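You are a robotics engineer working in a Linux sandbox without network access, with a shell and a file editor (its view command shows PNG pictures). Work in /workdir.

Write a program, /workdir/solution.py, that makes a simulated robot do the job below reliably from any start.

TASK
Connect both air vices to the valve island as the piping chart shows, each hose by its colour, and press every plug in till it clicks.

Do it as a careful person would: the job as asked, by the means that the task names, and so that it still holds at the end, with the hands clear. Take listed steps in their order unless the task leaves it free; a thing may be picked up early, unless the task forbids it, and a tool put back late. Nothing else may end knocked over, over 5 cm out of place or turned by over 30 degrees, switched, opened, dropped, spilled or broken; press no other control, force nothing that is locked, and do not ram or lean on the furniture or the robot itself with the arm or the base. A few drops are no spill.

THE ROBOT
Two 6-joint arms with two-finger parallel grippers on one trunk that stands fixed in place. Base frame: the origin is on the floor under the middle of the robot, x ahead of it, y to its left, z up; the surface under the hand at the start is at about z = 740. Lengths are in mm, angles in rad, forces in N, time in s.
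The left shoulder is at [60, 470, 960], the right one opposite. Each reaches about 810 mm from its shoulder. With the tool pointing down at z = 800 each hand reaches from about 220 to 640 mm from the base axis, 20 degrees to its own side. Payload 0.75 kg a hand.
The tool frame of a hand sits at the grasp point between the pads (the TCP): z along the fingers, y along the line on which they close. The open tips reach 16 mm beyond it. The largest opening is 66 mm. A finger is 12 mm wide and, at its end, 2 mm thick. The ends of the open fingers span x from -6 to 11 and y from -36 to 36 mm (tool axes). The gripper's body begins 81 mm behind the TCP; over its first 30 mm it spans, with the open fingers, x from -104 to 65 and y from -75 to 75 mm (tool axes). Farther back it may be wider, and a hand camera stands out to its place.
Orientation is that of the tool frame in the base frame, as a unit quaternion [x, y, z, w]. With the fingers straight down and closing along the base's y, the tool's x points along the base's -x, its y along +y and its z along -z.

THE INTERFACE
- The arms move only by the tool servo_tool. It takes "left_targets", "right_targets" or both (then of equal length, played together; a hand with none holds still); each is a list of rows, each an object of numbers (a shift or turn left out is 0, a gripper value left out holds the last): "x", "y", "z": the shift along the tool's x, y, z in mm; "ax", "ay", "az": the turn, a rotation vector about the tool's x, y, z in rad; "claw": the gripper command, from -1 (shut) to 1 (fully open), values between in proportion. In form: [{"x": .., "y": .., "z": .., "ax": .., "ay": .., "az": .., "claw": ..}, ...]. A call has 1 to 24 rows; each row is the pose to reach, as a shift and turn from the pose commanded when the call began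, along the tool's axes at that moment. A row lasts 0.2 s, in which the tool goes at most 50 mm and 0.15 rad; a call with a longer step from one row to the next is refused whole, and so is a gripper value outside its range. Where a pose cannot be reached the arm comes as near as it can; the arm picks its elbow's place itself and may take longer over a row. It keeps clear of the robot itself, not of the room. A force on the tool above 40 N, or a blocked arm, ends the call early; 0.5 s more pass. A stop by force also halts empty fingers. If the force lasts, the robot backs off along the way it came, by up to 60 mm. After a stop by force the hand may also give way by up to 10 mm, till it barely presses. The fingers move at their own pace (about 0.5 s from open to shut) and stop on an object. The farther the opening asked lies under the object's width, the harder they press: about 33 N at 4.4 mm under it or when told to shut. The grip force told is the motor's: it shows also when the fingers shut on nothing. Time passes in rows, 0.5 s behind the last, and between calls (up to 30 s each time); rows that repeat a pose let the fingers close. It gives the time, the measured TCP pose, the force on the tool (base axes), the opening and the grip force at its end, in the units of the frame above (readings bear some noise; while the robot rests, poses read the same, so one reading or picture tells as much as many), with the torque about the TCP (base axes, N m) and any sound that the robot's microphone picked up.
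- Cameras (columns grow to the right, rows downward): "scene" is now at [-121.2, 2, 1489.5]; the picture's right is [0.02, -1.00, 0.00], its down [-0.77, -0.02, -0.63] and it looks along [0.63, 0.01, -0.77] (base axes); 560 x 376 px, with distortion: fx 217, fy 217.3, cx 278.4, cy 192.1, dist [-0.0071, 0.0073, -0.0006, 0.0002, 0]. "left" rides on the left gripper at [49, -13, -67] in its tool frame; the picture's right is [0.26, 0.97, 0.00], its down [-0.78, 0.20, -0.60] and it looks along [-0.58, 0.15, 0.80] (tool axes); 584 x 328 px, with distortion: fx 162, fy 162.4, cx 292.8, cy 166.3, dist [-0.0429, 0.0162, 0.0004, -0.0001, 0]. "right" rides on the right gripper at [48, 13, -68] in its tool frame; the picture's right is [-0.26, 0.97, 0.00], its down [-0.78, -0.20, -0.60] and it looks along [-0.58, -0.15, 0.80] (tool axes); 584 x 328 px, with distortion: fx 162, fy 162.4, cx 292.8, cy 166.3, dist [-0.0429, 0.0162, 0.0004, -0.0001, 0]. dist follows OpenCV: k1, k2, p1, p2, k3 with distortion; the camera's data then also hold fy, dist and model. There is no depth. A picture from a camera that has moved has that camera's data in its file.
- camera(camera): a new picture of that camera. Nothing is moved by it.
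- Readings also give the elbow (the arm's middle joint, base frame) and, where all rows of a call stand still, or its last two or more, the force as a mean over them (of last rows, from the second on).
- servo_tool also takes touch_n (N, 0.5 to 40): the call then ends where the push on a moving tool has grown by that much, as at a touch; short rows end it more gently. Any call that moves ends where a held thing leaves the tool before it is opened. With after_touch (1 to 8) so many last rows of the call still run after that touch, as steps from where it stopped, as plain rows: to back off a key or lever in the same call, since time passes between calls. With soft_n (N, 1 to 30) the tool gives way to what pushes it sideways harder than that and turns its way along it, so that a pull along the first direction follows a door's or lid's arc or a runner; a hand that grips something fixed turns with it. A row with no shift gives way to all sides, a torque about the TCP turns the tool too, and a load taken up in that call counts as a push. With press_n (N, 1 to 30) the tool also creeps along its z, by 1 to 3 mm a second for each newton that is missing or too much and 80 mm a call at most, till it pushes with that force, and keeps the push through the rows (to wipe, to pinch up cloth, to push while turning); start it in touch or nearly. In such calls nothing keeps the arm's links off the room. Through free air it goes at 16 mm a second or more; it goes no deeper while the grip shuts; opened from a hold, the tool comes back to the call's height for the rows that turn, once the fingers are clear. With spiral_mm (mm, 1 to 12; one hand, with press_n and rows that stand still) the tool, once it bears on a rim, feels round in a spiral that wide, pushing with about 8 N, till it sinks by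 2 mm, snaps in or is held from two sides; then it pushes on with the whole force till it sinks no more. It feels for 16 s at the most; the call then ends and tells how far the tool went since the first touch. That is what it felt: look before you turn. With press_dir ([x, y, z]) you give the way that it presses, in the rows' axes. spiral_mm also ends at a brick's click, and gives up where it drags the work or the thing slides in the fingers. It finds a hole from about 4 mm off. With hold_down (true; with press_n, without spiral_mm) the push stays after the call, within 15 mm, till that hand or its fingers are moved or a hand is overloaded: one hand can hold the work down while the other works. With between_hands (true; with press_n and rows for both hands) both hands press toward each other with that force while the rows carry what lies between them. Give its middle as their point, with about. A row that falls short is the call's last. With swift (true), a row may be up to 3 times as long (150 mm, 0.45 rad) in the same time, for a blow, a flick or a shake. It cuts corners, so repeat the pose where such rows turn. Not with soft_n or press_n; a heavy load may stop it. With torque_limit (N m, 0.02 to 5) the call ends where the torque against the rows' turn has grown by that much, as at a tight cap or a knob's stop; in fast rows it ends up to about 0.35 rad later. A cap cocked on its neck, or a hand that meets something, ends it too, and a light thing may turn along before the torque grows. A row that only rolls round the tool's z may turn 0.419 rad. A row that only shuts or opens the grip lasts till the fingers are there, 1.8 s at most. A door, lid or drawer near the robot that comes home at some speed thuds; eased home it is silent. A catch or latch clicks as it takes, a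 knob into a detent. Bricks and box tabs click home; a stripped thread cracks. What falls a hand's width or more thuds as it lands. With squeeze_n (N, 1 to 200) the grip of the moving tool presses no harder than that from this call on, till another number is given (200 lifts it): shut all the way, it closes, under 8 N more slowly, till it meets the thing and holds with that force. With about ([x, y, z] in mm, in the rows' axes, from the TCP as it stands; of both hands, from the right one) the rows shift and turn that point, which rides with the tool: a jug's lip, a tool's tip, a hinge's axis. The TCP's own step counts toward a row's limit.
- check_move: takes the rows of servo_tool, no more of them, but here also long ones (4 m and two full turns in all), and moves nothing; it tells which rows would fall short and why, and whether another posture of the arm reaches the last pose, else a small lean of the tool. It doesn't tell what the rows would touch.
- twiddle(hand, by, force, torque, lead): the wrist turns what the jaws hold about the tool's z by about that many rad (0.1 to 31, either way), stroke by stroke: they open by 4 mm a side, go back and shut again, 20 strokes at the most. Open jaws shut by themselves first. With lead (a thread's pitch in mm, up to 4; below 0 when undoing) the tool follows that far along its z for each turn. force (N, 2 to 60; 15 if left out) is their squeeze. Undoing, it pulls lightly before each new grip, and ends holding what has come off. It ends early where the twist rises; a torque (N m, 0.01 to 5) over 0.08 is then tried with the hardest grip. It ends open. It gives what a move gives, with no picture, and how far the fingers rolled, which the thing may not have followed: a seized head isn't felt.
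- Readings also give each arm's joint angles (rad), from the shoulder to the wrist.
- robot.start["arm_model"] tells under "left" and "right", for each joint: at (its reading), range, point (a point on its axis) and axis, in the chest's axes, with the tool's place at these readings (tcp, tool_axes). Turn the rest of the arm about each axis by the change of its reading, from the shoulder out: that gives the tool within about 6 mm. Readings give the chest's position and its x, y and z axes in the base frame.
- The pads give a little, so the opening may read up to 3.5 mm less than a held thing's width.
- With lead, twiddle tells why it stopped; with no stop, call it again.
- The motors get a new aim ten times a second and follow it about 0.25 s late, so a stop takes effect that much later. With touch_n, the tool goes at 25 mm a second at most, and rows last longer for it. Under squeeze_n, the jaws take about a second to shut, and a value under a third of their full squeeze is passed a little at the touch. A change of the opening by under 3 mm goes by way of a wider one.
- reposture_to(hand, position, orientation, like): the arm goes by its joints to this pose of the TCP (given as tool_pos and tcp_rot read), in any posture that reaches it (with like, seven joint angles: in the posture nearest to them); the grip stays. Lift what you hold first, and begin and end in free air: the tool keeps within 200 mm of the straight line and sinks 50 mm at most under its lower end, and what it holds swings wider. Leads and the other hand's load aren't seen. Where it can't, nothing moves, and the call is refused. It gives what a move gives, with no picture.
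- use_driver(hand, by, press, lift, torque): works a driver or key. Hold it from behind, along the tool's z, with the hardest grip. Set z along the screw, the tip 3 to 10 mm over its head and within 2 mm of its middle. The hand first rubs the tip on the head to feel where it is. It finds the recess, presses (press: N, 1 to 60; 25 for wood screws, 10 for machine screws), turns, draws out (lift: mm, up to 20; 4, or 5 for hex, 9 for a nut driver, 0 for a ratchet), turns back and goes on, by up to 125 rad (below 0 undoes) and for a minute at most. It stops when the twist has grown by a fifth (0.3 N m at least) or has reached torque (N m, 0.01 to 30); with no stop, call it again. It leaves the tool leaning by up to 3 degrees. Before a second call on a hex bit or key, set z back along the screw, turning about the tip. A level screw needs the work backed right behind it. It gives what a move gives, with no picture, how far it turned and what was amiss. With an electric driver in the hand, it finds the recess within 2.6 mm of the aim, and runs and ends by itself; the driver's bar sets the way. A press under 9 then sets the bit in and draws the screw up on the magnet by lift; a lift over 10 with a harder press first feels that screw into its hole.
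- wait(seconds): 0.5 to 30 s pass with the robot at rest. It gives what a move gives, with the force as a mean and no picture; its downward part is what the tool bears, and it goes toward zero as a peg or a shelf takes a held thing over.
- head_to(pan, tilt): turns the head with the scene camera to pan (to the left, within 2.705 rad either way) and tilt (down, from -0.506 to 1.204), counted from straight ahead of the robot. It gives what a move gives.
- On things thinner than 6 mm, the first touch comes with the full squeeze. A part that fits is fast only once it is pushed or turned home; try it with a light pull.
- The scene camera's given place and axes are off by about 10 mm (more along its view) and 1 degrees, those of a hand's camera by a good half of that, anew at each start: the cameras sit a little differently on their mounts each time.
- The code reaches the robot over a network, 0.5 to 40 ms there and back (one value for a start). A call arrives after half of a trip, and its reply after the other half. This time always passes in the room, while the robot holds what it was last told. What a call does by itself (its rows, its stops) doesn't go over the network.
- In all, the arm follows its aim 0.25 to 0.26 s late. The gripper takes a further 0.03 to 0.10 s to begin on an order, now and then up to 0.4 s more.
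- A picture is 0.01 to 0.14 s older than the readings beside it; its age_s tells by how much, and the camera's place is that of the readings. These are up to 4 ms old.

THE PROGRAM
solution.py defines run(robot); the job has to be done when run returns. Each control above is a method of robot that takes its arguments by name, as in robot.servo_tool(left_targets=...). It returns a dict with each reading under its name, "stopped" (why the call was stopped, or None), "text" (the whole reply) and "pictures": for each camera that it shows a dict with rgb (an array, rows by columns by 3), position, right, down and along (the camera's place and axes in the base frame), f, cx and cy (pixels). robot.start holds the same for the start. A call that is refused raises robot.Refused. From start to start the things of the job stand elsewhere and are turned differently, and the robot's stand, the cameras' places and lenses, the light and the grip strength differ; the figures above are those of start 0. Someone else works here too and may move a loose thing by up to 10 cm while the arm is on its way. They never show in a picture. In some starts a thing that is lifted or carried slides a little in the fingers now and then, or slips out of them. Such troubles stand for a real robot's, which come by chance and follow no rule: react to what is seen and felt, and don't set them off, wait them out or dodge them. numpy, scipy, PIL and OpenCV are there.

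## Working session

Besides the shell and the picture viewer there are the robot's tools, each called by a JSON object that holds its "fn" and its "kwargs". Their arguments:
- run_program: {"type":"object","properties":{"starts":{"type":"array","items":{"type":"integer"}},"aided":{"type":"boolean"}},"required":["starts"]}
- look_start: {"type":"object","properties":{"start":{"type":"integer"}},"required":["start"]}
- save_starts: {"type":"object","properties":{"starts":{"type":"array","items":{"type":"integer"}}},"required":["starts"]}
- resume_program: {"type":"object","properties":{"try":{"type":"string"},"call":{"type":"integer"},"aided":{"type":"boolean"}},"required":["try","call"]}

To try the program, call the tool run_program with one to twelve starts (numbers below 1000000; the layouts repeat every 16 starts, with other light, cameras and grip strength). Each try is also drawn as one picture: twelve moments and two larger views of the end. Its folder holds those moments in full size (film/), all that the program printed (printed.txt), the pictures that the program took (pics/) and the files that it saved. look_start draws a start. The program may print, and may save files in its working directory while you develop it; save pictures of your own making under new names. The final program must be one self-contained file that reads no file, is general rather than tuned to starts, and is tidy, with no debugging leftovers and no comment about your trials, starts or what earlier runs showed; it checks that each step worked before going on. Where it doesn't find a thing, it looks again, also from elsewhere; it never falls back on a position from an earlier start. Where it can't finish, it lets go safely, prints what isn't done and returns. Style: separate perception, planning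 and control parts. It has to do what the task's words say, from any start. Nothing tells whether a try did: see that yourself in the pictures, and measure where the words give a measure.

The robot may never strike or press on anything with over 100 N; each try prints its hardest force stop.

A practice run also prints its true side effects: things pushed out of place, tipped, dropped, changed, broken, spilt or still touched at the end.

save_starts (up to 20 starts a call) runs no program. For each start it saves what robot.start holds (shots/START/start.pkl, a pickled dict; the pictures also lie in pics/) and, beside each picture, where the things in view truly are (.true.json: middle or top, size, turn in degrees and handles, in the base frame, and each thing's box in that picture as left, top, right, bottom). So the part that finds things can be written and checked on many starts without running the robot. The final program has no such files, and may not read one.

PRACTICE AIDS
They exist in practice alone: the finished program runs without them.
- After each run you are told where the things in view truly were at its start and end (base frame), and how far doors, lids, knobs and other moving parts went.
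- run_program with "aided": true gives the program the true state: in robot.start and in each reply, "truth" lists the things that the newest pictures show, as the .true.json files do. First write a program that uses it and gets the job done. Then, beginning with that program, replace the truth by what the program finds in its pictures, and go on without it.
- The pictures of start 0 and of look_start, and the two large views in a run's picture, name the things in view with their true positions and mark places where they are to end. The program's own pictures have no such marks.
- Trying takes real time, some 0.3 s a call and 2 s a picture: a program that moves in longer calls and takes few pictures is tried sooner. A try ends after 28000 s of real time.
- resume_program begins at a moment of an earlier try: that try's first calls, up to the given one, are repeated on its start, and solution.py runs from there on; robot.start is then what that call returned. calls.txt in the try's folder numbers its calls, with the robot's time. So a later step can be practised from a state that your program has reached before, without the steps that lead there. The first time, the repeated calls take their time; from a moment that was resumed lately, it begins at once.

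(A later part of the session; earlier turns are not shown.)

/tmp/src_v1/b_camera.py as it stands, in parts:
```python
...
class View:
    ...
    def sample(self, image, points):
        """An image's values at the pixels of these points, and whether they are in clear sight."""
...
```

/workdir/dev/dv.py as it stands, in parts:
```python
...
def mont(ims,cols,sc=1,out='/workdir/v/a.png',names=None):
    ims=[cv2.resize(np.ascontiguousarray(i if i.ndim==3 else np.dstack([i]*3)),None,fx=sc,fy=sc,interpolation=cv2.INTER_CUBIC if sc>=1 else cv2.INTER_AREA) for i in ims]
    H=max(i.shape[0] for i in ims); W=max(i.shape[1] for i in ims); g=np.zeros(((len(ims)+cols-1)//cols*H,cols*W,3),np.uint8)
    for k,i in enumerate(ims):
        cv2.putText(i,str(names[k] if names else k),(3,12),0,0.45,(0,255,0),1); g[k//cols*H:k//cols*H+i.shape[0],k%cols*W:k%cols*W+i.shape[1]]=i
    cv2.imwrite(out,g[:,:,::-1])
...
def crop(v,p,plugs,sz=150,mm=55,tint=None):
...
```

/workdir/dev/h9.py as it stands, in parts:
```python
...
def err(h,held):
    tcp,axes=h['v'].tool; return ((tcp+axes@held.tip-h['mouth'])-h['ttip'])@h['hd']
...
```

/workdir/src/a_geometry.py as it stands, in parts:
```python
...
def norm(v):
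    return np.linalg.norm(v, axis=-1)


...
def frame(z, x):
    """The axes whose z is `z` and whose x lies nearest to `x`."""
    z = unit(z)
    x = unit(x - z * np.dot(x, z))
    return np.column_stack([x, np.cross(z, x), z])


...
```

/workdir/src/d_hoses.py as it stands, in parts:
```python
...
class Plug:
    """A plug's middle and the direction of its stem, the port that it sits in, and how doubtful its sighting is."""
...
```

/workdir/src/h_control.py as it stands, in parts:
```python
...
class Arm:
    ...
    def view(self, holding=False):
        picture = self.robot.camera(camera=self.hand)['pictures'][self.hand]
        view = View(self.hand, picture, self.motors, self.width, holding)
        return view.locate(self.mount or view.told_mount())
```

```bash
cd /workdir && cat dev/dv.py dev/hset.py dev/h9.py dev/h10.py dev/log.py dev/rec.py dev/sum.sh; ls -la /tmp/hset.pk; ls runs
```

```text
import glob,pickle,sys,time,os
import numpy as np,cv2
np.set_printoptions(suppress=True,linewidth=220,precision=2)
def rundir(st): return glob.glob(f'/workdir/runs/01[12]_start{st}')[0]
def pk(d,i): return pickle.load(open(f'{d}/p{i:03d}.pkl','rb'))
def allpk(d): return [pickle.load(open(f,'rb')) for f in sorted(glob.glob(d+'/p[0-9][0-9][0-9].pkl'))]
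def mont(ims,cols,sc=1,out='/workdir/v/a.png',names=None):
    ims=[cv2.resize(np.ascontiguousarray(i if i.ndim==3 else np.dstack([i]*3)),None,fx=sc,fy=sc,interpolation=cv2.INTER_CUBIC if sc>=1 else cv2.INTER_AREA) for i in ims]
    H=max(i.shape[0] for i in ims); W=max(i.shape[1] for i in ims); g=np.zeros(((len(ims)+cols-1)//cols*H,cols*W,3),np.uint8)
    for k,i in enumerate(ims):
        cv2.putText(i,str(names[k] if names else k),(3,12),0,0.45,(0,255,0),1); g[k//cols*H:k//cols*H+i.shape[0],k%cols*W:k%cols*W+i.shape[1]]=i
    cv2.imwrite(out,g[:,:,::-1])
def src(*names):
    return ''.join(open(f).read() for f in sorted(glob.glob('/workdir/src/*.py')) if not names or os.path.basename(f)[0] in names)
def motor(r,h):
    q=np.delete(np.array(r[h+'_joint angles']),2); p,R=forward(h,q); J=jacobian(h,q); w=np.array([1,1,1,100,100,100.])
    e=np.r_[np.array(r[h+'_tool_pos'])-p,rotvec(Rotation.from_quat(r[h+'_tcp_rot']).as_matrix()@R.T)]
    A=J*w[:,None]; return q+np.linalg.solve(A.T@A+200**2*np.eye(6),A.T@(e*w))
def mkview(d):
    h=d['cam']; v=View(h,d,motor(d['reading'],h),d['reading'][h+'_width']) if h in SIDE else View(h,d); v.d=d; return v
def plugsof(ds):
    P={}
    for d in ds:
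        T=d['truth']; ends=[np.array(e) for t in T if 'air hose' in t['name'] for e in t['corners']]
        for t in T:
            if 'plug' in t['name'] and ends:
                c=np.array(t['centre']); e=min(ends,key=lambda e:abs(np.linalg.norm(e-c)-23))
                if abs(np.linalg.norm(e-c)-23)<2.5: P[tuple(c)]=(t['name'].split()[0],c,(c-e)/np.linalg.norm(c-e))
    return list(P.values())
def calib(st):
    views=[mkview(d) for d in allpk(rundir(st))]; c=Calibration(views)
    for t in pickle.load(open(f'/tmp/tr{st}.pk','rb')): c.add(t)
    c.solve((20,8,3,1.2)); return c
def calib2(st):
    views=[mkview(d) for d in allpk(rundir(st))]; c=Calibration(views); c.state,m,A,P=pickle.load(open(f'/tmp/cal{st}.pk','rb')); c._place_views(); return c,Rig(m,A,P)
def ang(a,b): return np.degrees(np.arccos(np.clip(a@b,-1,1)))
def crop(v,p,plugs,sz=150,mm=55,tint=None):
    c=v.project(p); r=max(int(mm*v.focal[0]/max(v.depth(p),30)),8); k=sz/(2*r)
    M=np.array([[k,0,sz/2-k*c[0]],[0,k,sz/2-k*c[1]]]); src_=v.rgb if tint is None else np.dstack([(v.tint(tint)*255*(0.4+0.6*v.clear())).astype(np.uint8)]*3)
    im=cv2.warpAffine(src_,M,(sz,sz),flags=cv2.INTER_CUBIC)
    for pl,col in plugs:
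        B=frame(pl.axis,np.array([.3,.5,.8])); a=np.linspace(0,2*np.pi,24); ring=np.c_[np.cos(a),np.sin(a)]@B[:,:2].T
        for (s0,s1),rad_ in ((PLUG_BODY,PLUG_RADIUS),((PLUG_BODY[1],23),3)):
            P=np.r_[pl.middle+s0*pl.axis+rad_*ring,pl.middle+s1*pl.axis+rad_*ring]; uv=v.project(P)*k+M[:,2]
            cv2.polylines(im,[cv2.convexHull(np.round(uv*8).astype(np.int32))],True,col,1,cv2.LINE_AA,3)
    return im
def state(d,n=None):
    fs=sorted(glob.glob(d+'/state*.pk')); S=pickle.load(open(fs[0] if n is None else f'{d}/state{n:03d}.pk','rb'))
    S['rig']=Rig(*S['rig']); S['mounts']={k:Mount(*m) for k,m in S['mounts'].items()}; return S
def rview(d,i,S,holding=False):
    v=mkview(pk(d,i)); v.holding=holding; return v.locate(S['mounts'][v.name])
# data set of held views with truth
exec(open('/workdir/dev/dv.py').read()); exec(src('a','b','c','d'))
import re
def nums(s): return np.array([float(x) for x in re.findall(r'-?\d+\.?\d*(?:e-?\d+)?',s)])
out=[]
for d in sum((sorted(glob.glob('/workdir/runs/'+g)) for g in sys.argv[1:]),[]):
    S=state(d); rig=S['rig']; L=open(d+'/printed.txt').read().split('\n'); prev=None; pend=[]
    last=allpk(d)[-9:]; T=[np.array(t['centre']) for p in last for t in p['truth'] or [] if 'plug' in t['name']]
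    x0=np.median([t[0] for t in T]); y0=round((np.median([t[1] for t in T if np.linalg.norm(t[:2]-rig.ports['B1'][:2])<22])-26)/10)*10
    for l in L:
        if '] step ' in l:
            colour=l.split('] step ')[1].split()[0]; m=re.search(r'-> (\w+ ?\d?) (left|right)',l); port=m and m.group(1).strip(); tr=0
        if '] shut held' in l or '] hold held' in l:
            h=nums(re.search(r'held \[(.*?)\]',l).group(1)); lean=rad(float(re.search(r'lean (\S+)',l).group(1)))
            if '] hold' in l:
                i=int(re.search(r' p(\d+) ',l).group(1)); p=pk(d,i)
                ends=[np.array(e) for t in p['truth'] if 'air hose' in t['name'] and colour in t['name'] for e in t['corners']]
                w=nums(re.search(r'world \[(.*?)\]',l).group(1))
                t=min([t for t in p['truth'] if 'plug' in t['name'] and colour in t['name']],key=lambda t:norm(t['centre']-w)); c=np.array(t['centre'])
                e=min(ends,key=lambda e:abs(norm(e-c)-23)); ax=unit(c-e) if abs(norm(e-c)-23)<2.5 else None
                p.pop('truth'); pend.append(dict(run=d.split('/')[-1],i=i,p=p,mount=tuple(vars(S['mounts'][p['cam']]).values()),colour=colour,before=prev,shut=shut,old=h,lean=lean,centre=c,axis=ax,tilt=t['tilt'],port=np.array([x0,y0+PORTS[port][0],PORTS[port][1]]),tr=tr))
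            else: shut=h
            prev=h
        if '] mouth ' in l:
            for q in pend: q['mouth']=nums(l.split(' at ')[1])
            out+=pend; pend=[]; tr+=1
        if 'Setback' in l: pend=[]
pickle.dump(out,open('/tmp/hset.pk','wb')); print(len(out))
exec(open('/workdir/dev/dv.py').read()); exec(src('a','b','c','d'))
H=pickle.load(open('/tmp/hset.pk','rb'))
def prep(h):
    v=mkview(h['p']); v.holding=True; v.locate(Mount(*h['mount'])); tcp,axes=v.tool; hd=frame(UP,axes[:,2])
    ax=np.array([np.cos(h['lean']),0,np.sin(h['lean'])]); h['v']=v; h['hd']=hd; h['ax0']=ax
    if h['axis'] is not None:
        a=h['axis']; s=np.hypot(*a[:2])
        if s>0.03: a=np.r_[a[:2]/s*np.sin(rad(h['tilt'])),-np.cos(rad(h['tilt']))]
        h['ta']=a; t=a@axes; h['tlean']=np.degrees(np.arctan2(t[2],t[0])-h['lean']); h['tside']=np.degrees(np.arcsin(t[1]))
        h['ttip']=h['centre']+23*a-h['port']
    return h
H=[prep(h) for h in H if h['axis'] is not None]
def err(h,held):
    tcp,axes=h['v'].tool; return ((tcp+axes@held.tip-h['mouth'])-h['ttip'])@h['hd']
if __name__=='__main__' and len(sys.argv)>1:
    E=np.array([err(h,Plug('',h['old'],h['ax0'])) for h in H]); tl=np.array([h['tlean'] for h in H]); ts=np.array([h['tside'] for h in H])
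    ok=np.abs(tl)<4
    print(len(H),'tlean pct',np.percentile(tl,[2,10,25,50,75,90,98]),'side',np.percentile(ts,[2,10,25,50,75,90,98]))
    print('err mean',E[ok].mean(0),'sd',E[ok].std(0), 'pct',np.percentile(E[ok],[2,10,50,90,98],axis=0).T)
    for h,e in zip(H,E):
        if abs(h['tlean'])>=4 or abs(h['tside'])>4 or norm(e[:2])>2.6: print(h['run'],h['i'],h['tr'],h['v'].name,h['v'].opening,round(h['tlean']),round(h['tside']),e)
exec(open('/workdir/dev/h9.py').read())
import re
def nums(s): return np.array([float(x) for x in re.findall(r'-?\d+\.?\d*(?:e-?\d+)?',s)])
R=[]
for h in H:
    L=open('/workdir/runs/'+h['run']+'/printed.txt').read().split('\n'); l=[x for x in L if f' p{h["i"]} ' in x]
    o=[x for x in l if '] over' in x]; f=[x for x in l if '] felt' in x]
    if not f: continue
    e=err(h,Plug('',h['old'],h['ax0'])); ov=nums(re.search(r'up\) \[(.*?)\]',o[0]).group(1)); fe=nums(re.search(r'up\) \[(.*?)\]',f[0]).group(1))
    t=[int(re.search(r' t(\d+)',x).group(1)) for x in (o[0],f[0])]; went=re.search(r'touch: \[(.*?)\]',f[0]); went=nums(went.group(1))@h['hd'] if went else np.zeros(3)
    ok=any('click True' in x for x in l); first='click True' in f[0]
    R.append((ov-e,fe-went-e,t[1]-t[0],ok,first,h['tlean'],went,h['run'],h['i'],h['v'].name,h['v'].opening))
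R.sort(key=lambda r:r[1][0])
for r in R:
    if abs(r[5])<15: print(r[0][:2].round(1),r[1][:2].round(1),r[2],'OK ' if r[3] else 'BAD','c' if r[4] else ' ',round(r[5]),r[6].round(1),*r[7:])


# ---- development only: notes, with the truth where it is given
def _truth_plugs(T):
    if not T: return []
    ends=[np.array(e) for t in T if 'air hose' in t['name'] for e in t['corners']]; out=[]
    for t in T:
        if 'plug' in t['name']: out.append((t['name'].split()[0],np.array(t['centre']),t['tilt']))
    return out
def _near(job,p):
    T=[t for t in _truth_plugs(job.robot.truth) if t[0]==p.colour]
    if not T: return ''
    t=min(T,key=lambda t:norm(t[1]-p.middle)); return f' true{t[1]} tilt {t[2]}'
def _tilt(a): return round(float(np.degrees(np.arccos(abs(a[2])))))
def _note(job,what,arm=None,plug=None,match=None,held=None,mouth=None,step=None,grip=None,port=None,other=None,calibration=None):
    r=job.robot; o=f"[{r.calls} p{r.n-1} t{r.last['t']:.0f}] {what}"
    if calibration is not None: o+=f' support {[calibration.support(h) for h in calibration.names]}'
    if what=='look':
        o+=f' views {len(job.views)} seated '+str([round(float(mean_over_views(job.views,[v.tint(seated_plug(job.bench.rig,p).colour) for v in job.views],seated_plug(job.bench.rig,p).middle[None])[0]),2) for p in PORTS if p in job.filled])
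        pickle.dump(dict(nv=len(job.views),rig=(job.bench.rig.middle,job.bench.rig.axes,job.bench.rig.ports),filled=set(job.filled),mounts={k:(m.place,m.axes,m.offsets) for k,m in [('scene',job.head)]+[(h,a.mount) for h,a in job.arms.items()]},n=r.n,calls=r.calls,setbacks=job.setbacks),open(f'state{r.n:03d}.pk','wb'))
        o+=' '+' | '.join(h.plugs[0].colour[0]+f'{h.fit:.2f} '+' '.join(p.port or f'{p.middle.round().astype(int)}{_tilt(p.axis)}' for p in h.plugs) for h in job.bench.hoses)
    if step is not None: o+=f" {step.plug.colour} {step.plug.middle.round()} -> {step.port or step.place.middle.round()} {step.grip.hand}{' HOSE' if step.grip.on_hose else ''} lean {np.degrees(step.grip.lean):.0f} side {step.grip.side} w {step.grip.opening} reach {step.grip.reach:.1f} heading {np.degrees(step.heading):.0f} cost {step.cost:.1f}"
    if plug is not None: o+=f' {plug.middle} tilt {_tilt(plug.axis)} ax {plug.axis}'+_near(job,plug)
    if grip is not None: o+=f' err(tool) {(arm.pose[0]-grip.tcp)@grip.axes} dz {(arm.pose[0]-grip.tcp)[2]:.1f} reach {grip.reach:.1f} lean {np.degrees(grip.lean):.0f}'
    if held is not None:
        tcp,axes=arm.pose; w=Plug(held.colour,tcp+axes@held.middle,axes@held.axis)
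        if mouth is None: o+=f' held {held.middle} lean {np.degrees(np.arctan2(held.axis[2],held.axis[0])):.1f} y {held.axis[1]:.2f}'+(f' world {w.middle} tilt {_tilt(w.axis)}'+_near(job,w) if what=='hold' else '')
        else:
            hd=frame(UP,axes[:,2]); o+=f' tip-mouth(fwd,left,up) {(w.tip-mouth)@hd} tilt {_tilt(w.axis)}'
    if port is not None: o+=f' shift {mouth-job.bench.rig.ports[port]} at {mouth}'
    if match is not None: o+=f' match {match:.2f}'+(f' rev {other:.2f}' if other is not None else '')
    if arm is not None: o+=f' w {arm.width}'
    if what in('felt','pressed'): o+=f" F {r.last[arm.hand+'_ft_force']} click {arm.clicked} "+' '.join(x[:75] for x in r.last['text'].split('\n') if x.startswith(('stopped in','the ')))
    print(o)
Job.note=_note
_run=run
def run(robot):
    _run(Rec(robot))


# ---- development only: records every call
import pickle, time
np.set_printoptions(suppress=True, linewidth=220, precision=2)
class Rec:
    def __init__(s, robot):
        s.r = robot; s.start = robot.start; s.Refused = robot.Refused; s.n = 0; s.last = dict(robot.start); s.calls = 0; s.truth = robot.start.get('truth'); s.tag = ''
    def __getattr__(s, name):
        f = getattr(s.r, name)
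        def g(**kw):
            res = f(**kw); s.calls += 1
            s.last.update({k: v for k, v in res.items() if k not in ('pictures',)})
            odd=[x for x in res.get('text','').split('\n') if ('heard' in x or 'short' in x or 'reach' in x or 'force' in x.lower() and 'stop' in x.lower()) and 'stops so far' not in x]
            if odd and name!='camera': print('    call',s.calls,name,odd)
            if name == 'camera':
                d = dict(res['pictures'][kw['camera']]); d['cam'] = kw['camera']; d['call'] = s.calls; d['tag'] = s.tag
                d['reading'] = {k: v for k, v in s.last.items() if k not in ('pictures', 'text', 'arm_model', 'truth')}; d['truth'] = s.truth = res.get('truth')
                pickle.dump(d, open(f'p{s.n:03d}.pkl', 'wb')); s.n += 1
            return res
        return g
#!/bin/bash
# brief of runs
for d in "$@"; do echo "== $d"; grep -E "Setback|Stopped|Not done|All four|survey| step |stopped|Traceback|Error|thud" $d/printed.txt | grep -v "felt\|pressed" | cut -c1-${W:-170}; done
-rw-r--r-- 1 agent agent 180107580 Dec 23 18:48 /tmp/hset.pk
002_start1
003_start2
004_start2
004_start5
005_start2
006_start2
007_start2
008_start2
009_start2
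010_start2
011_start0
011_start1
011_start2
011_start3
011_start4
011_start5
011_start6
011_start7
012_start10
012_start11
012_start12
012_start13
012_start14
012_start15
012_start8
012_start9
013_start1
013_start2
014_start0
014_start2
014_start6
014_start9
015_start0
016_start0
017_start1
017_start10
017_start11
017_start12
017_start13
017_start14
017_start15
017_start3
017_start4
017_start5
017_start7
017_start8
```

```bash
cd /workdir && python3 dev/h9.py 1 && cat > dev/h11.py <<'E'
exec(open('/workdir/dev/h9.py').read().split("if __name__")[0])
S=sorted(H,key=lambda h:h['tlean']); pick=S[:6]+S[len(S)//2:len(S)//2+3]+S[-7:]
ims=[]
for h in pick:
    v=h['v']; tcp,axes=v.tool; p=tcp+axes@h['old']; ims.append(crop(v,p,[],sz=300,mm=42))
mont(ims,4,1,names=[f"{h['run'][4:]} {h['i']} {h['tlean']:.0f} l{np.degrees(h['lean']):.0f}" for h in pick])
E
python3 dev/h11.py
```

```text
258 tlean pct [-53.14  -7.06  -2.19  -0.12   0.15   1.83   7.92] side [-2.2  -0.85 -0.19  0.02  0.32  0.99  1.93]
err mean [ 0.1  -0.31 -0.02] sd [1.4  0.67 0.57] pct [[-3.15 -1.55  0.09  1.88  2.79]
 [-1.5  -1.18 -0.35  0.57  0.89]
 [-1.02 -0.69 -0.06  0.71  1.13]]
014_start0 65 0 left 16.3 3 0 [-3.16 -0.08 -0.67]
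014_start0 108 0 left 14.9 -4 -2 [0.17 0.82 0.96]
014_start2 36 0 left 16.8 -5 1 [ 0.93 -0.65  0.54]
014_start2 37 0 left 16.8 -4 0 [ 0.52 -0.18 -0.01]
014_start2 62 0 right 14.8 -9 1 [ 4.18 -0.82  0.99]
014_start2 63 0 right 14.8 -9 1 [ 3.61 -1.07  0.56]
014_start2 133 0 left 14.8 -5 -1 [ 2.61 -0.06  0.29]
014_start2 134 0 left 14.8 -4 3 [ 3.25 -1.6   0.4 ]
014_start6 62 0 right 17.1 1 1 [-3.77  0.57  0.8 ]
014_start6 63 0 right 17.1 1 1 [-4.03  0.45  0.6 ]
014_start6 64 1 right 15.0 -5 1 [0.18 0.16 1.08]
014_start6 65 1 right 15.0 -4 2 [ 0.46 -0.81  1.54]
014_start6 130 0 left 17.1 0 1 [ 2.52 -1.3   0.09]
014_start9 127 0 right 14.9 -7 0 [ 1.27 -1.2   0.85]
014_start9 128 0 right 14.9 -7 0 [ 1.58 -0.7   0.05]
017_start1 139 0 left 14.8 5 -2 [-1.09  0.67 -0.89]
017_start1 140 0 left 14.8 5 -2 [-1.72  0.02 -0.38]
017_start10 62 0 left 14.7 -4 -3 [ 3.51  0.23 -0.45]
017_start10 63 0 left 14.7 -5 -2 [ 4.43  0.11 -0.18]
017_start10 114 0 right 16.8 -4 0 [ 3.78 -0.37 -0.19]
017_start10 115 0 right 16.8 -4 0 [ 3.26 -0.02  0.07]
017_start13 133 0 left 14.9 -57 1 [ 40.69  -0.18 -10.68]
017_start13 134 0 left 14.9 -57 0 [ 38.35   0.29 -11.15]
017_start13 135 1 left 14.9 -55 0 [ 38.62  -0.28 -11.01]
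017_start13 136 1 left 14.9 -55 -3 [ 37.41   1.66 -10.26]
017_start13 137 2 left 14.9 -53 -2 [36.36  1.53 -8.92]
017_start13 138 2 left 14.9 -53 0 [33.77  0.12 -9.81]
017_start13 158 0 left 17.0 -7 0 [6.37 0.09 0.39]
017_start13 159 0 left 17.0 -6 0 [ 5.99 -0.41 -0.35]
017_start13 160 1 left 17.0 -10 -2 [ 7.64  1.06 -0.2 ]
017_start13 161 1 left 17.0 -9 0 [8.98 0.06 0.31]
017_start13 162 2 left 17.0 -20 0 [14.4   0.08 -0.22]
017_start13 163 2 left 17.0 -20 0 [15.48 -0.19  0.08]
017_start13 183 0 left 17.0 -6 -1 [ 5.37  0.16 -0.16]
017_start13 184 0 left 17.0 -6 1 [ 4.77 -0.82 -0.36]
017_start14 36 0 left 17.1 -5 0 [ 0.53 -0.81  0.86]
017_start14 37 0 left 17.1 -6 0 [ 0.55 -0.41  0.1 ]
017_start14 49 0 left 15.0 -4 1 [ 0.2  -1.06  0.02]
017_start14 50 0 left 14.7 -4 1 [ 1.08 -0.35  0.04]
017_start14 116 1 right 15.0 7 2 [-4.82 -0.14 -0.81]
017_start14 117 1 right 15.0 7 2 [-4.15 -0.38  0.19]
017_start14 118 2 right 14.7 8 2 [-5.48  0.2  -0.64]
017_start14 119 2 right 14.7 8 2 [-4.25 -0.28 -0.36]
017_start15 62 0 right 17.2 0 0 [-2.87 -0.35  1.12]
017_start15 75 0 left 15.3 -49 0 [29.29 -0.56 -9.16]
017_start15 76 0 left 15.3 -48 2 [27.62 -1.28 -8.82]
017_start15 77 1 left 14.9 -53 0 [ 30.74  -0.22 -10.35]
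017_start15 78 1 left 14.9 -53 0 [ 31.23  -0.86 -10.32]
017_start15 79 2 left 14.9 -50 0 [29.94 -0.5  -8.49]
017_start15 80 2 left 14.9 -50 0 [27.13 -0.57 -8.78]
017_start15 109 0 left 14.9 -9 0 [ 5.57 -0.9   0.43]
017_start15 110 0 left 14.9 -9 0 [ 6.13 -0.66  0.04]
017_start15 122 0 left 17.2 0 0 [ 3.46 -0.91 -0.51]
017_start15 123 0 left 17.2 0 -1 [ 3.94  0.26 -0.56]
017_start15 154 0 left 16.8 1 2 [ 1.91 -2.02 -0.52]
017_start4 36 0 left 16.5 -6 1 [ 1.78 -0.42 -0.6 ]
017_start4 37 0 left 16.5 -6 1 [ 3.16 -0.18 -0.08]
017_start4 107 0 left 17.0 -1 0 [ 2.65 -0.54  0.1 ]
017_start5 36 0 right 17.2 0 0 [-3.15 -0.14  1.01]
017_start5 52 1 right 15.0 3 0 [-3.7   0.58 -0.66]
017_start5 54 2 right 15.0 3 0 [-2.99 -0.02 -0.25]
017_start5 88 0 left 17.2 0 0 [ 3.09  0.07 -0.74]
017_start5 100 0 left 15.0 0 -1 [ 2.77  0.15 -0.75]
017_start5 101 0 left 15.0 -1 0 [ 3.79 -0.91 -0.66]
017_start7 49 0 right 17.3 -13 0 [ 4.31 -0.18  0.94]
017_start7 50 0 right 17.3 -13 0 [3.53 0.01 1.22]
017_start8 38 1 left 15.1 5 0 [-3.43 -0.24 -0.91]
017_start8 39 1 left 15.1 5 0 [-3.35 -0.08 -1.31]
017_start8 40 2 left 15.1 8 2 [-4.63 -1.26 -1.06]
017_start8 41 2 left 15.1 8 2 [-4.35 -1.43 -1.83]
017_start8 63 1 right 17.9 -36 0 [13.63 -1.52 -4.6 ]
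017_start8 64 1 right 17.9 -36 0 [14.23 -1.05 -5.1 ]
017_start8 210 1 right 15.1 18 1 [-6.85 -0.11 -2.97]
017_start8 211 1 right 15.1 18 1 [-7.18 -0.28 -2.42]
017_start8 212 2 right 15.1 27 0 [-13.87   0.69  -3.77]
017_start8 213 2 right 15.1 27 2 [-14.03  -1.24  -3.43]
```

View /workdir/v/a.png

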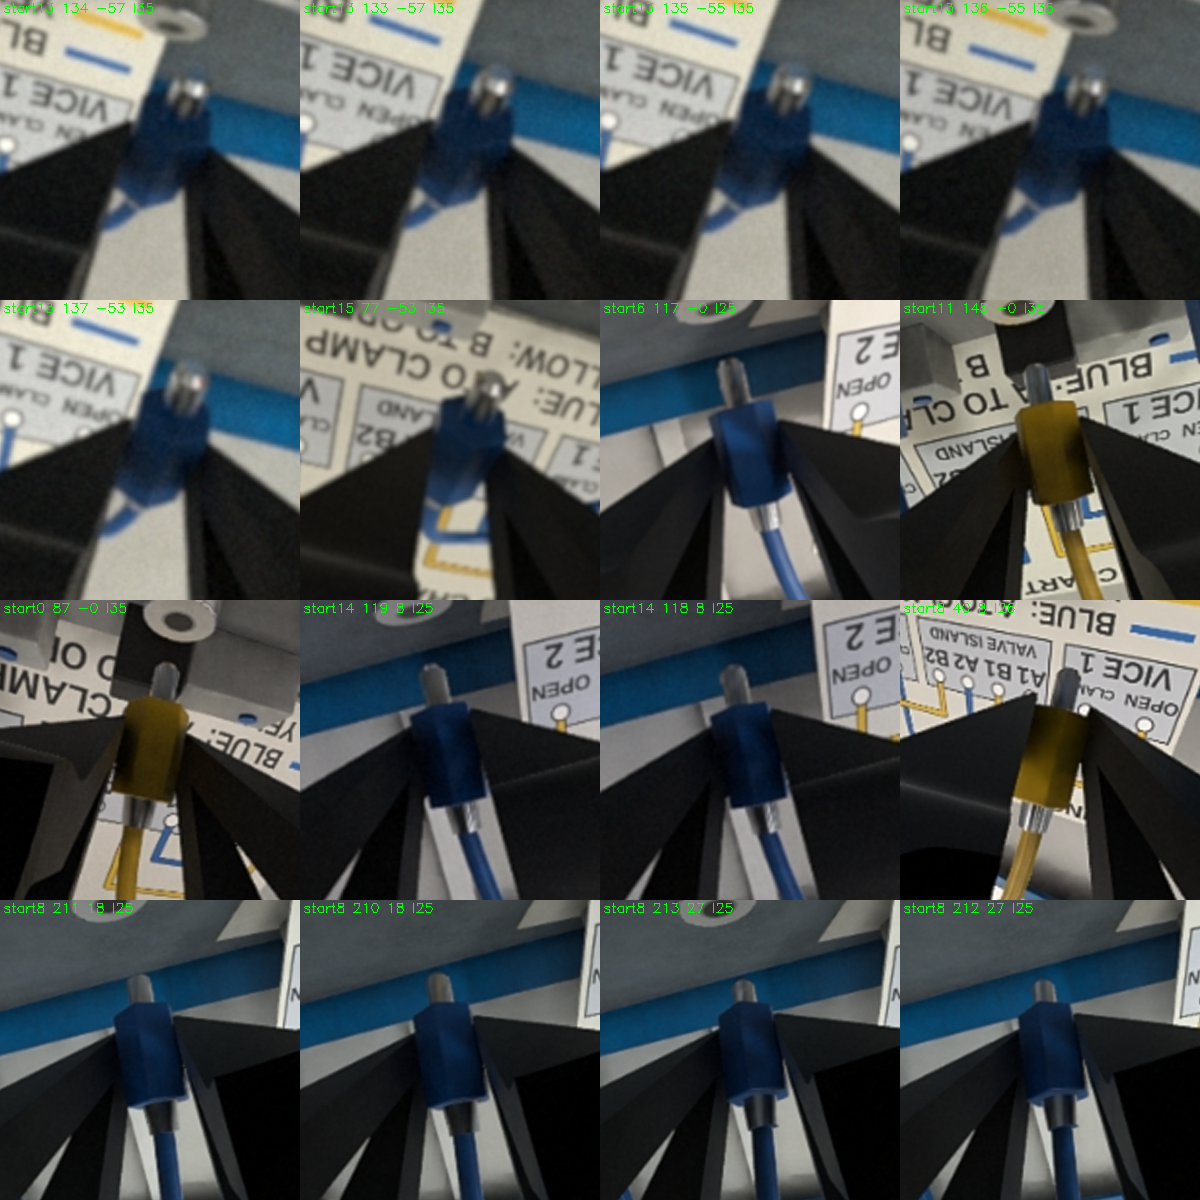

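```bash
cd /workdir && cat > dev/h12.py <<'E'
exec(open('/workdir/dev/h9.py').read().split("if __name__")[0])
def profile(view,plug,spots,heights,steps):
    across = frame(plug.axis, view.tool[1][:, 1])[:, 0]
    side = np.cross(across, plug.axis); side *= np.sign(side @ (view.place - plug.middle))
    rim = plug.middle + spots[:, None] * across + heights[:, None] * side
    chroma = np.subtract(view.rgb[..., 2], view.rgb[..., 0], dtype=np.float32) * (1 if plug.colour == 'blue' else -1)
    return view.sample(chroma, rim[:, None] + steps[:, None] * plug.axis)[0], view.sample(view.rgb.astype(np.float32), rim[:, None] + steps[:, None] * plug.axis)[0]
S=sorted(H,key=lambda h:h['tlean']); pick=S[10:34:2]+S[60:200:12]+S[-12:]
ims=[]
for h in pick:
    v=h['v']; tcp,axes=v.tool; pl=Plug(h['colour'],tcp+axes@h['old'],axes@h['ax0'])
    spots=np.arange(-12,12.01,0.125); steps=np.arange(-36,28,0.125)
    c,rgb=profile(v,pl,spots,np.full(len(spots),3.5),steps)
    im=np.clip(rgb*1.4,0,255).astype(np.uint8); im[:8,int(13/0.125)]=(255,0,0); ims.append(im)
mont(ims,4,0.6,names=[f"{h['run'][4:]} {h['i']} {h['tlean']:.0f} l{np.degrees(h['lean']):.0f}" for h in pick])
E
python3 dev/h12.py
```

```text
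(no output)
```

View /workdir/v/a.png

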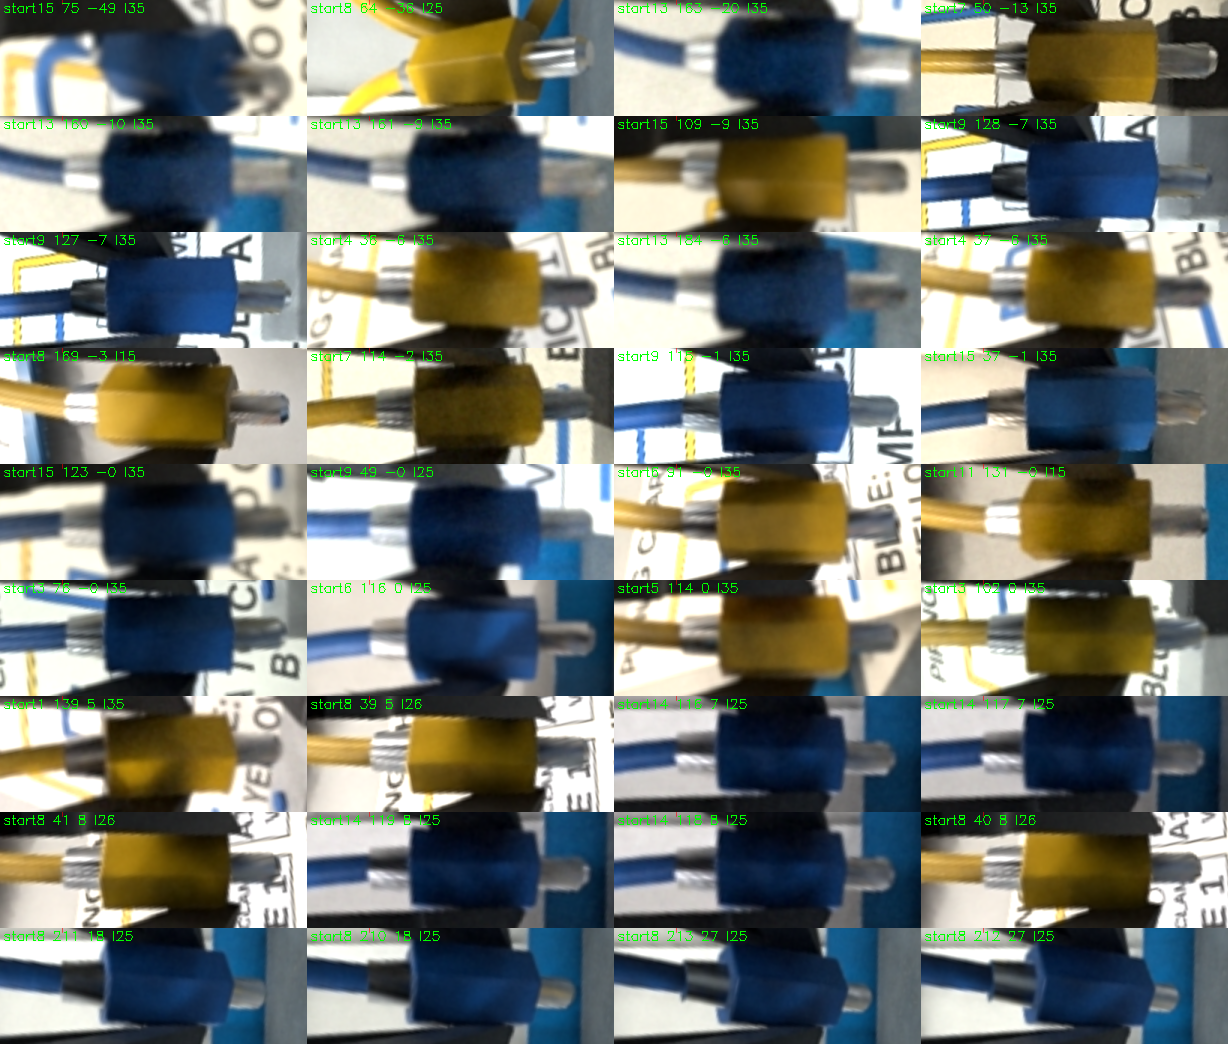

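```bash
cd /workdir && cat > dev/h13.py <<'E'
exec(open('/workdir/dev/h9.py').read().split("if __name__")[0])
def strip(view,plug,image,spots,heights,steps):
    across = frame(plug.axis, view.tool[1][:, 1])[:, 0]
    side = np.cross(across, plug.axis); side *= np.sign(side @ (view.place - plug.middle))
    rim = plug.middle + spots[:, None] * across + np.reshape(heights,(-1,1)) * side
    return view.sample(image, rim[:, None] + steps[:, None] * plug.axis)[0]
def hose_start(view,plug):
    chroma = np.subtract(view.rgb[..., 2], view.rgb[..., 0], dtype=np.float32) * (1 if plug.colour == 'blue' else -1)
    steps=np.arange(-30,-15.9,0.1); spots=np.arange(-2,2.01,0.5)
    p=strip(view,plug,chroma,spots,np.sqrt(3.5**2-spots**2),steps).mean(0)
    drop=-np.gradient(cv2.GaussianBlur(p[None],(0,1),3)[0])
    a=drop[6:-6].argmax()+np.arange(13)
    return np.average(steps[a],weights=np.maximum(drop[a]-0.6*drop[a[6]],1e-9)),drop[a[6]]
def stem_end(view,plug):
    steps=np.arange(14,32,0.2); spots=np.arange(-7,7.01,0.25)
    im=np.log(view.rgb.astype(np.float32)+20)
    p=strip(view,plug,im,spots,0*spots+1.5,steps); p=cv2.GaussianBlur(p,(0,0),1.2)
    gu=norm(np.gradient(p,axis=1))/0.2; gw=norm(np.gradient(p,axis=0))/0.25
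    return steps,spots,gu,gw
R=[]
for h in H:
    v=h['v']; tcp,axes=v.tool; pl=Plug(h['colour'],tcp+axes@h['old'],axes@h['ax0'])
    e,st=hose_start(v,pl); R.append((h['tlean'],np.degrees(h['lean']),e,st,err(h,Plug('',h['old'],h['ax0']))[0],v.opening,h['colour']=='blue'))
R=np.array(R)
import matplotlib; matplotlib.use('Agg'); import matplotlib.pyplot as plt
f,a=plt.subplots(1,3,figsize=(15,5)); a[0].scatter(R[:,0],R[:,2],c=R[:,1],s=9); a[1].scatter(R[:,0],R[:,2],c=R[:,5],s=9); a[1].set_xlim(-14,10); a[1].set_ylim(-25,-20); a[2].scatter(R[:,2],R[:,4],c=R[:,6],s=9); a[2].set_ylim(-8,10); a[2].set_xlim(-25,-20)
[x.grid() for x in a]; plt.savefig('v/a.png',dpi=80)
E
python3 dev/h13.py
```

```text
Traceback (most recent call last):
  File "/workdir/dev/h13.py", line 25, in <module>
    import matplotlib; matplotlib.use('Agg'); import matplotlib.pyplot as plt
    ^^^^^^^^^^^^^^^^^
ModuleNotFoundError: No module named 'matplotlib'
```

View /workdir/v/a.png

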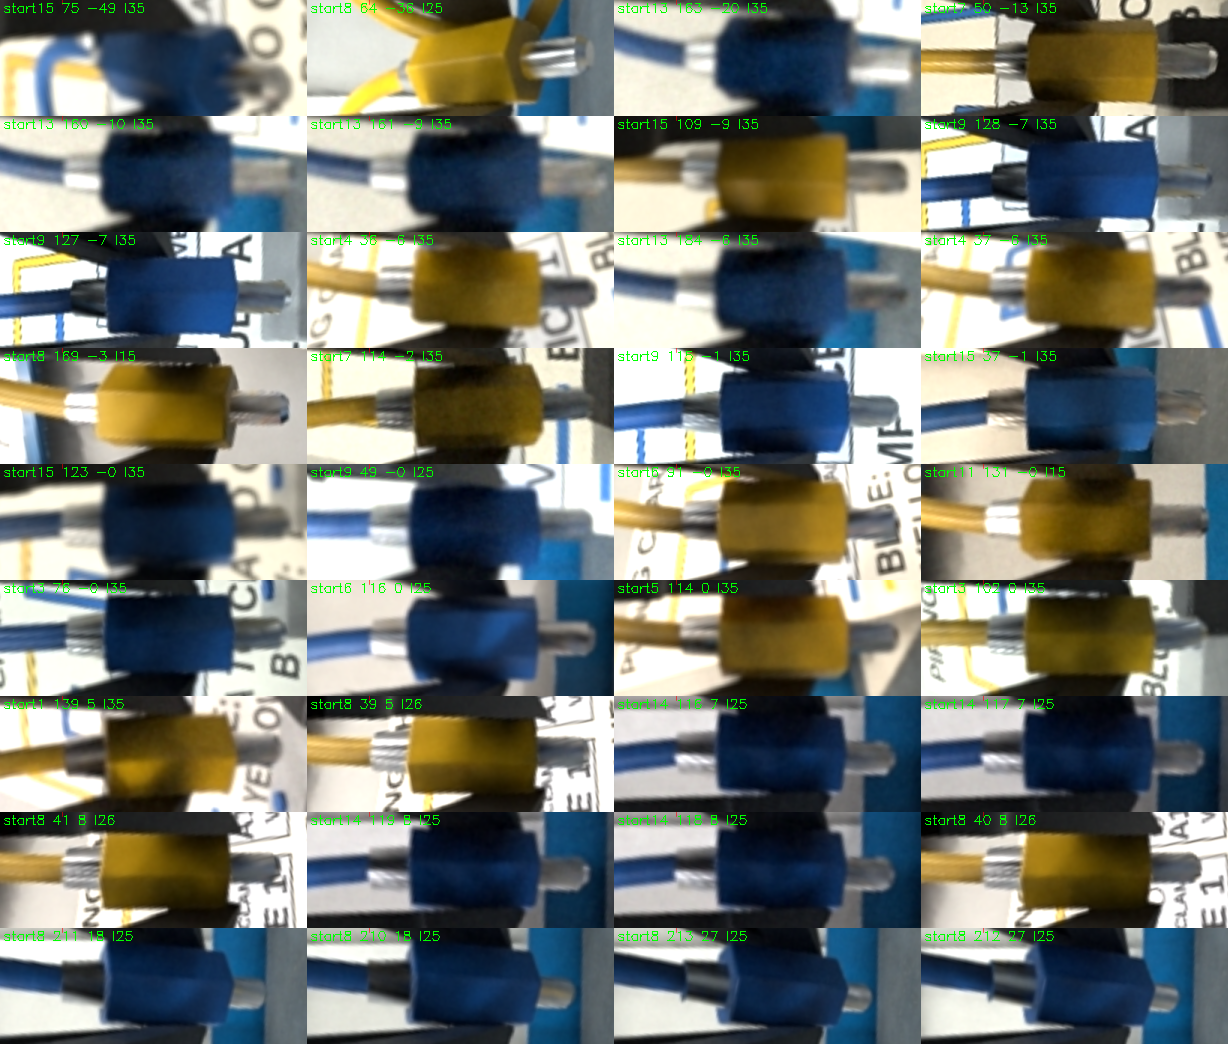

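```bash
cd /workdir && cat >> dev/dv.py <<'E'
def scat(x,y,c=None,xl=None,yl=None,sz=400):
    x,y=np.asarray(x,float),np.asarray(y,float); xl=xl or (x.min(),x.max()); yl=yl or (y.min(),y.max()); im=np.full((sz,sz,3),255,np.uint8)
    X=lambda v:int(30+(sz-40)*(v-xl[0])/(xl[1]-xl[0])); Y=lambda v:int(sz-20-(sz-30)*(v-yl[0])/(yl[1]-yl[0]))
    for lim,hor in((xl,0),(yl,1)):
        st=min([s for s in(.05,.1,.2,.5,1,2,5,10,20,50) if (lim[1]-lim[0])/s<=12])
        for v in np.arange(np.ceil(lim[0]/st)*st,lim[1]+1e-9,st):
            cv2.line(im,*(((30,Y(v)),(sz,Y(v))) if hor else ((X(v),0),(X(v),sz-20))),(220,220,220)); cv2.putText(im,f'{v:.3g}',(0,Y(v)+4) if hor else (X(v)-10,sz-5),0,0.35,(0,0,0))
    c=np.zeros(len(x)) if c is None else (np.asarray(c,float)-np.min(c))/(np.ptp(np.asarray(c,float))+1e-9)
    for a,b,k in zip(x,y,c): cv2.circle(im,(X(a),Y(b)),2,(int(255*k),int(160*(1-abs(2*k-1))),int(255*(1-k))),-1)
    return im
E
sed -i '/^import matplotlib/,$d' dev/h13.py; cat >> dev/h13.py <<'E'
mont([scat(R[:,0],R[:,2],R[:,1]),scat(R[:,0],R[:,2],R[:,5],(-14,10),(-25,-20)),scat(R[:,2],R[:,4],R[:,6],(-25,-20),(-8,10))],3)
E
python3 dev/h13.py
```

```text
(no output)
```

View /workdir/v/a.png

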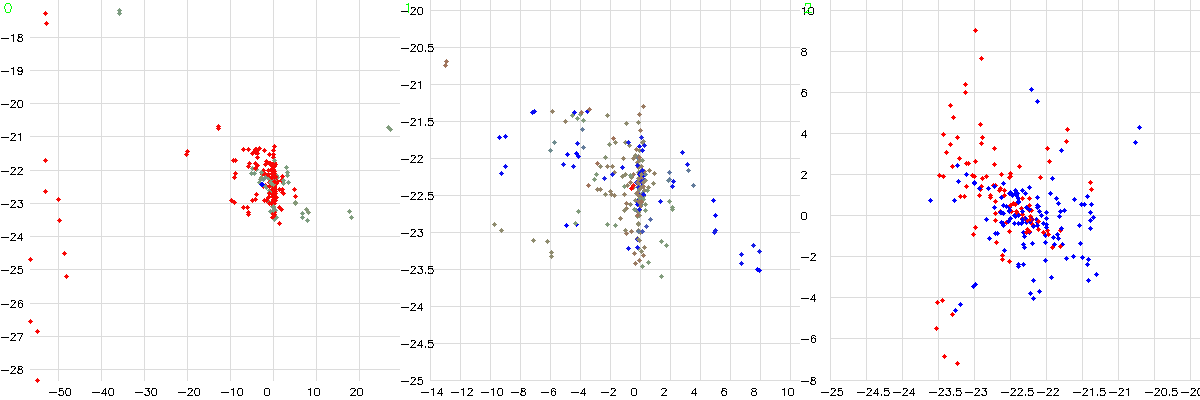

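```bash
cd /workdir && python3 dev/h10.py > /tmp/h10.txt; wc -l /tmp/h10.txt; grep -c BAD /tmp/h10.txt; head -22 /tmp/h10.txt; echo ...; grep BAD /tmp/h10.txt; echo ...; tail -24 /tmp/h10.txt
```

```text
119 /tmp/h10.txt
14
[-9.5 -0.8] [-8.7 -1.1] 13 BAD   -9 [ -6.8  -6.8 -10.9] 017_start13 161 left 17.0
[-6.6  0.1] [-5.1  0.6] 13 BAD   -6 [-11.    1.8 -11.3] 017_start13 159 left 17.0
[-5.2  0.6] [-4.1 -0.6] 11 OK    -6 [ 5.2  1.4 -6. ] 017_start13 184 left 17.0
[-4.5 -0.3] [-3.9 -0.5] 10 OK    -5 [ 3.7  0.6 -6.1] 017_start10 63 left 14.7
[-4.8  0.8] [-3.8  1.9] 8 OK    -9 [ 3.  -0.7 -5.7] 014_start2 63 right 14.8
[-5.8  0.1] [-2.9 -1.2] 6 OK    -9 [ 2.7  1.7 -5.6] 017_start15 110 left 14.9
[-4.2 -0.8] [-2.3 -1.4] 11 OK    0 [ 5.2  1.  -7.4] 017_start15 123 left 17.2
[-3.6  0.6] [-2.   0.6] 3 OK    -6 [ 0.6 -0.4 -6. ] 017_start4 37 left 16.5
[-2.9 -0.1] [-1.9 -0.1] 3 OK    -4 [ 1.3  0.4 -6.3] 017_start10 115 right 16.8
[-2.9  2. ] [-1.7  1.9] 3 OK    0 [ 0.4 -1.4 -6.3] 014_start6 130 left 17.1
[-1.8  3. ] [-1.1  2.9] 17 OK    0 [ 3.2 -2.7 -6.3] 014_start9 37 left 17.0
[-2.5 -0. ] [-1.  -0.5] 4 OK    0 [ 2.1  1.  -6.3] 017_start13 69 left 15.8
[-3.4  1.2] [-0.9  0.7] 12 OK  c -1 [ 0.7 -0.2 -7.7] 017_start5 101 left 15.0
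[-0.5  1.6] [-0.9  1.3] 13 OK  c 0 [ 0.2 -0.7 -6.8] 014_start9 89 right 17.0
[-3.2  1.5] [-0.9  0.6] 4 OK    -4 [ 0.8  0.8 -5.7] 014_start2 134 left 14.8
[-3.3 -0.1] [-0.6 -0.7] 20 OK  c -13 [ -1.1   0.6 -10. ] 017_start7 50 right 17.3
[-3.   0.3] [-0.5 -0.1] 14 OK  c -2 [-0.5  0.  -9.4] 017_start8 157 left 17.1
[-1.4  0.3] [-0.5 -1.1] 11 OK  c -4 [ 0.1  0.2 -4.9] 014_start0 108 left 14.9
[-1.1  1.2] [-0.4  0.5] 11 OK  c 0 [ 0.4 -0.1 -6.2] 017_start3 37 right 17.2
[-1.4 -0.3] [-0.4 -0.1] 7 OK  c 0 [ 0.3 -0.1 -6. ] 017_start3 50 right 15.2
[-1.7  0.8] [-0.3  0.7] 11 OK  c -1 [-0.1 -0.4 -6.2] 017_start5 151 right 17.2
[-1.9  1.8] [-0.3  1.7] 14 OK  c 1 [ 0.3 -0.1 -7.5] 017_start15 154 left 16.8
...
[-9.5 -0.8] [-8.7 -1.1] 13 BAD   -9 [ -6.8  -6.8 -10.9] 017_start13 161 left 17.0
[-6.6  0.1] [-5.1  0.6] 13 BAD   -6 [-11.    1.8 -11.3] 017_start13 159 left 17.0
[-1.9  3. ] [1.7 4. ] 5 BAD   -1 [-3.7 -1.1 -8.2] 017_start8 62 right 18.8
[-0.  2.] [2.4 2.6] 12 BAD   0 [-3.2 -1.9 -8.7] 017_start8 37 left 17.1
[ 2.1 -1.3] [4.8 0. ] 18 BAD   -1 [-0.2  1.7 -2.6] 017_start14 115 right 17.1
[ 2.5 -0.4] [5.  2.5] 18 BAD   0 [-0.8 -1.6 -0.8] 017_start5 50 right 15.2
[ 2.8 -0.7] [ 5.3 -0.1] 18 BAD   0 [-0.8 -3.2 -1.6] 017_start14 140 right 17.1
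[ 3.6 -0.9] [5.5 0.2] 18 BAD   7 [ -0.3 -10.8  -0.6] 017_start14 117 right 15.0
[3.6 0.7] [ 5.6 -0.5] 13 BAD   1 [ 1.8 -0.2 -7.9] 014_start6 63 right 17.1
[ 2.7 -1.1] [ 5.6 -0.2] 11 BAD   5 [-3.5 -0.6 -7.7] 017_start8 39 left 15.1
[ 3.4 -0.9] [5.9 1.9] 17 BAD   3 [ -1.2  11.2 -11.7] 017_start5 52 right 15.0
[ 4.  -0.6] [6.  2.5] 18 BAD   3 [ 1.  -0.7 -0.4] 017_start5 54 right 15.0
[4.  1.7] [6.1 2.4] 13 BAD   8 [-6.8 -1.8 -7. ] 017_start8 41 left 15.1
[4.6 0.5] [7.1 1.3] 18 BAD   8 [-4.5 -8.2 -0.5] 017_start14 119 right 14.7
...
[ 1.5 -1.1] [ 2.3 -0.6] 4 OK    2 [ 1.3  0.4 -6. ] 017_start14 102 right 16.2
[-0.  2.] [2.4 2.6] 12 BAD   0 [-3.2 -1.9 -8.7] 017_start8 37 left 17.1
[2.3 1.2] [ 2.6 -0.1] 12 OK  c 0 [-1.2 -0.2 -7. ] 014_start6 91 left 17.1
[ 1.  -0.5] [ 2.7 -0.8] 12 OK  c 0 [ 0.4  0.3 -6.9] 014_start6 117 right 17.1
[1.5 1.5] [2.7 1.2] 6 OK    -1 [-1.7 -0.6 -6.2] 017_start1 153 right 17.0
[ 2.8 -0.1] [2.7 0.2] 6 OK    -2 [-0.9 -0.1 -6.2] 017_start14 63 left 17.1
[0.8 1.6] [2.8 0.3] 14 OK    0 [-1.9  0.3 -5.2] 017_start11 80 right 17.0
[1.4 0.6] [ 2.9 -0.1] 7 OK  c 2 [-0.2  0.5 -5.6] 017_start15 180 left 16.4
[0.6 1.2] [3.1 1.8] 11 OK    0 [-1.7 -1.5 -7.5] 014_start0 155 right 16.3
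[ 2.7 -1.9] [ 3.1 -2.5] 16 OK    -2 [ 0.   2.7 -6.1] 017_start1 101 right 17.0
[ 2.5 -1.5] [ 3.1 -1.2] 4 OK    -4 [-0.3  1.5 -5. ] 017_start14 89 right 16.8
[1.7 1.1] [3.2 1.2] 9 OK    0 [-3.5 -2.5 -6.4] 014_start2 121 right 14.8
[ 2.6 -0.8] [ 3.3 -1.2] 11 OK    0 [ 0.4  0.5 -6.3] 017_start5 37 right 17.2
[ 2.1 -1.3] [4.8 0. ] 18 BAD   -1 [-0.2  1.7 -2.6] 017_start14 115 right 17.1
[ 2.5 -0.4] [5.  2.5] 18 BAD   0 [-0.8 -1.6 -0.8] 017_start5 50 right 15.2
[ 2.8 -0.7] [ 5.3 -0.1] 18 BAD   0 [-0.8 -3.2 -1.6] 017_start14 140 right 17.1
[2.7 1. ] [ 5.4 -0.8] 12 OK    4 [-4.1  1.2 -7.8] 014_start0 66 left 16.3
[ 3.6 -0.9] [5.5 0.2] 18 BAD   7 [ -0.3 -10.8  -0.6] 017_start14 117 right 15.0
[3.6 0.7] [ 5.6 -0.5] 13 BAD   1 [ 1.8 -0.2 -7.9] 014_start6 63 right 17.1
[ 2.7 -1.1] [ 5.6 -0.2] 11 BAD   5 [-3.5 -0.6 -7.7] 017_start8 39 left 15.1
[ 3.4 -0.9] [5.9 1.9] 17 BAD   3 [ -1.2  11.2 -11.7] 017_start5 52 right 15.0
[ 4.  -0.6] [6.  2.5] 18 BAD   3 [ 1.  -0.7 -0.4] 017_start5 54 right 15.0
[4.  1.7] [6.1 2.4] 13 BAD   8 [-6.8 -1.8 -7. ] 017_start8 41 left 15.1
[4.6 0.5] [7.1 1.3] 18 BAD   8 [-4.5 -8.2 -0.5] 017_start14 119 right 14.7
```

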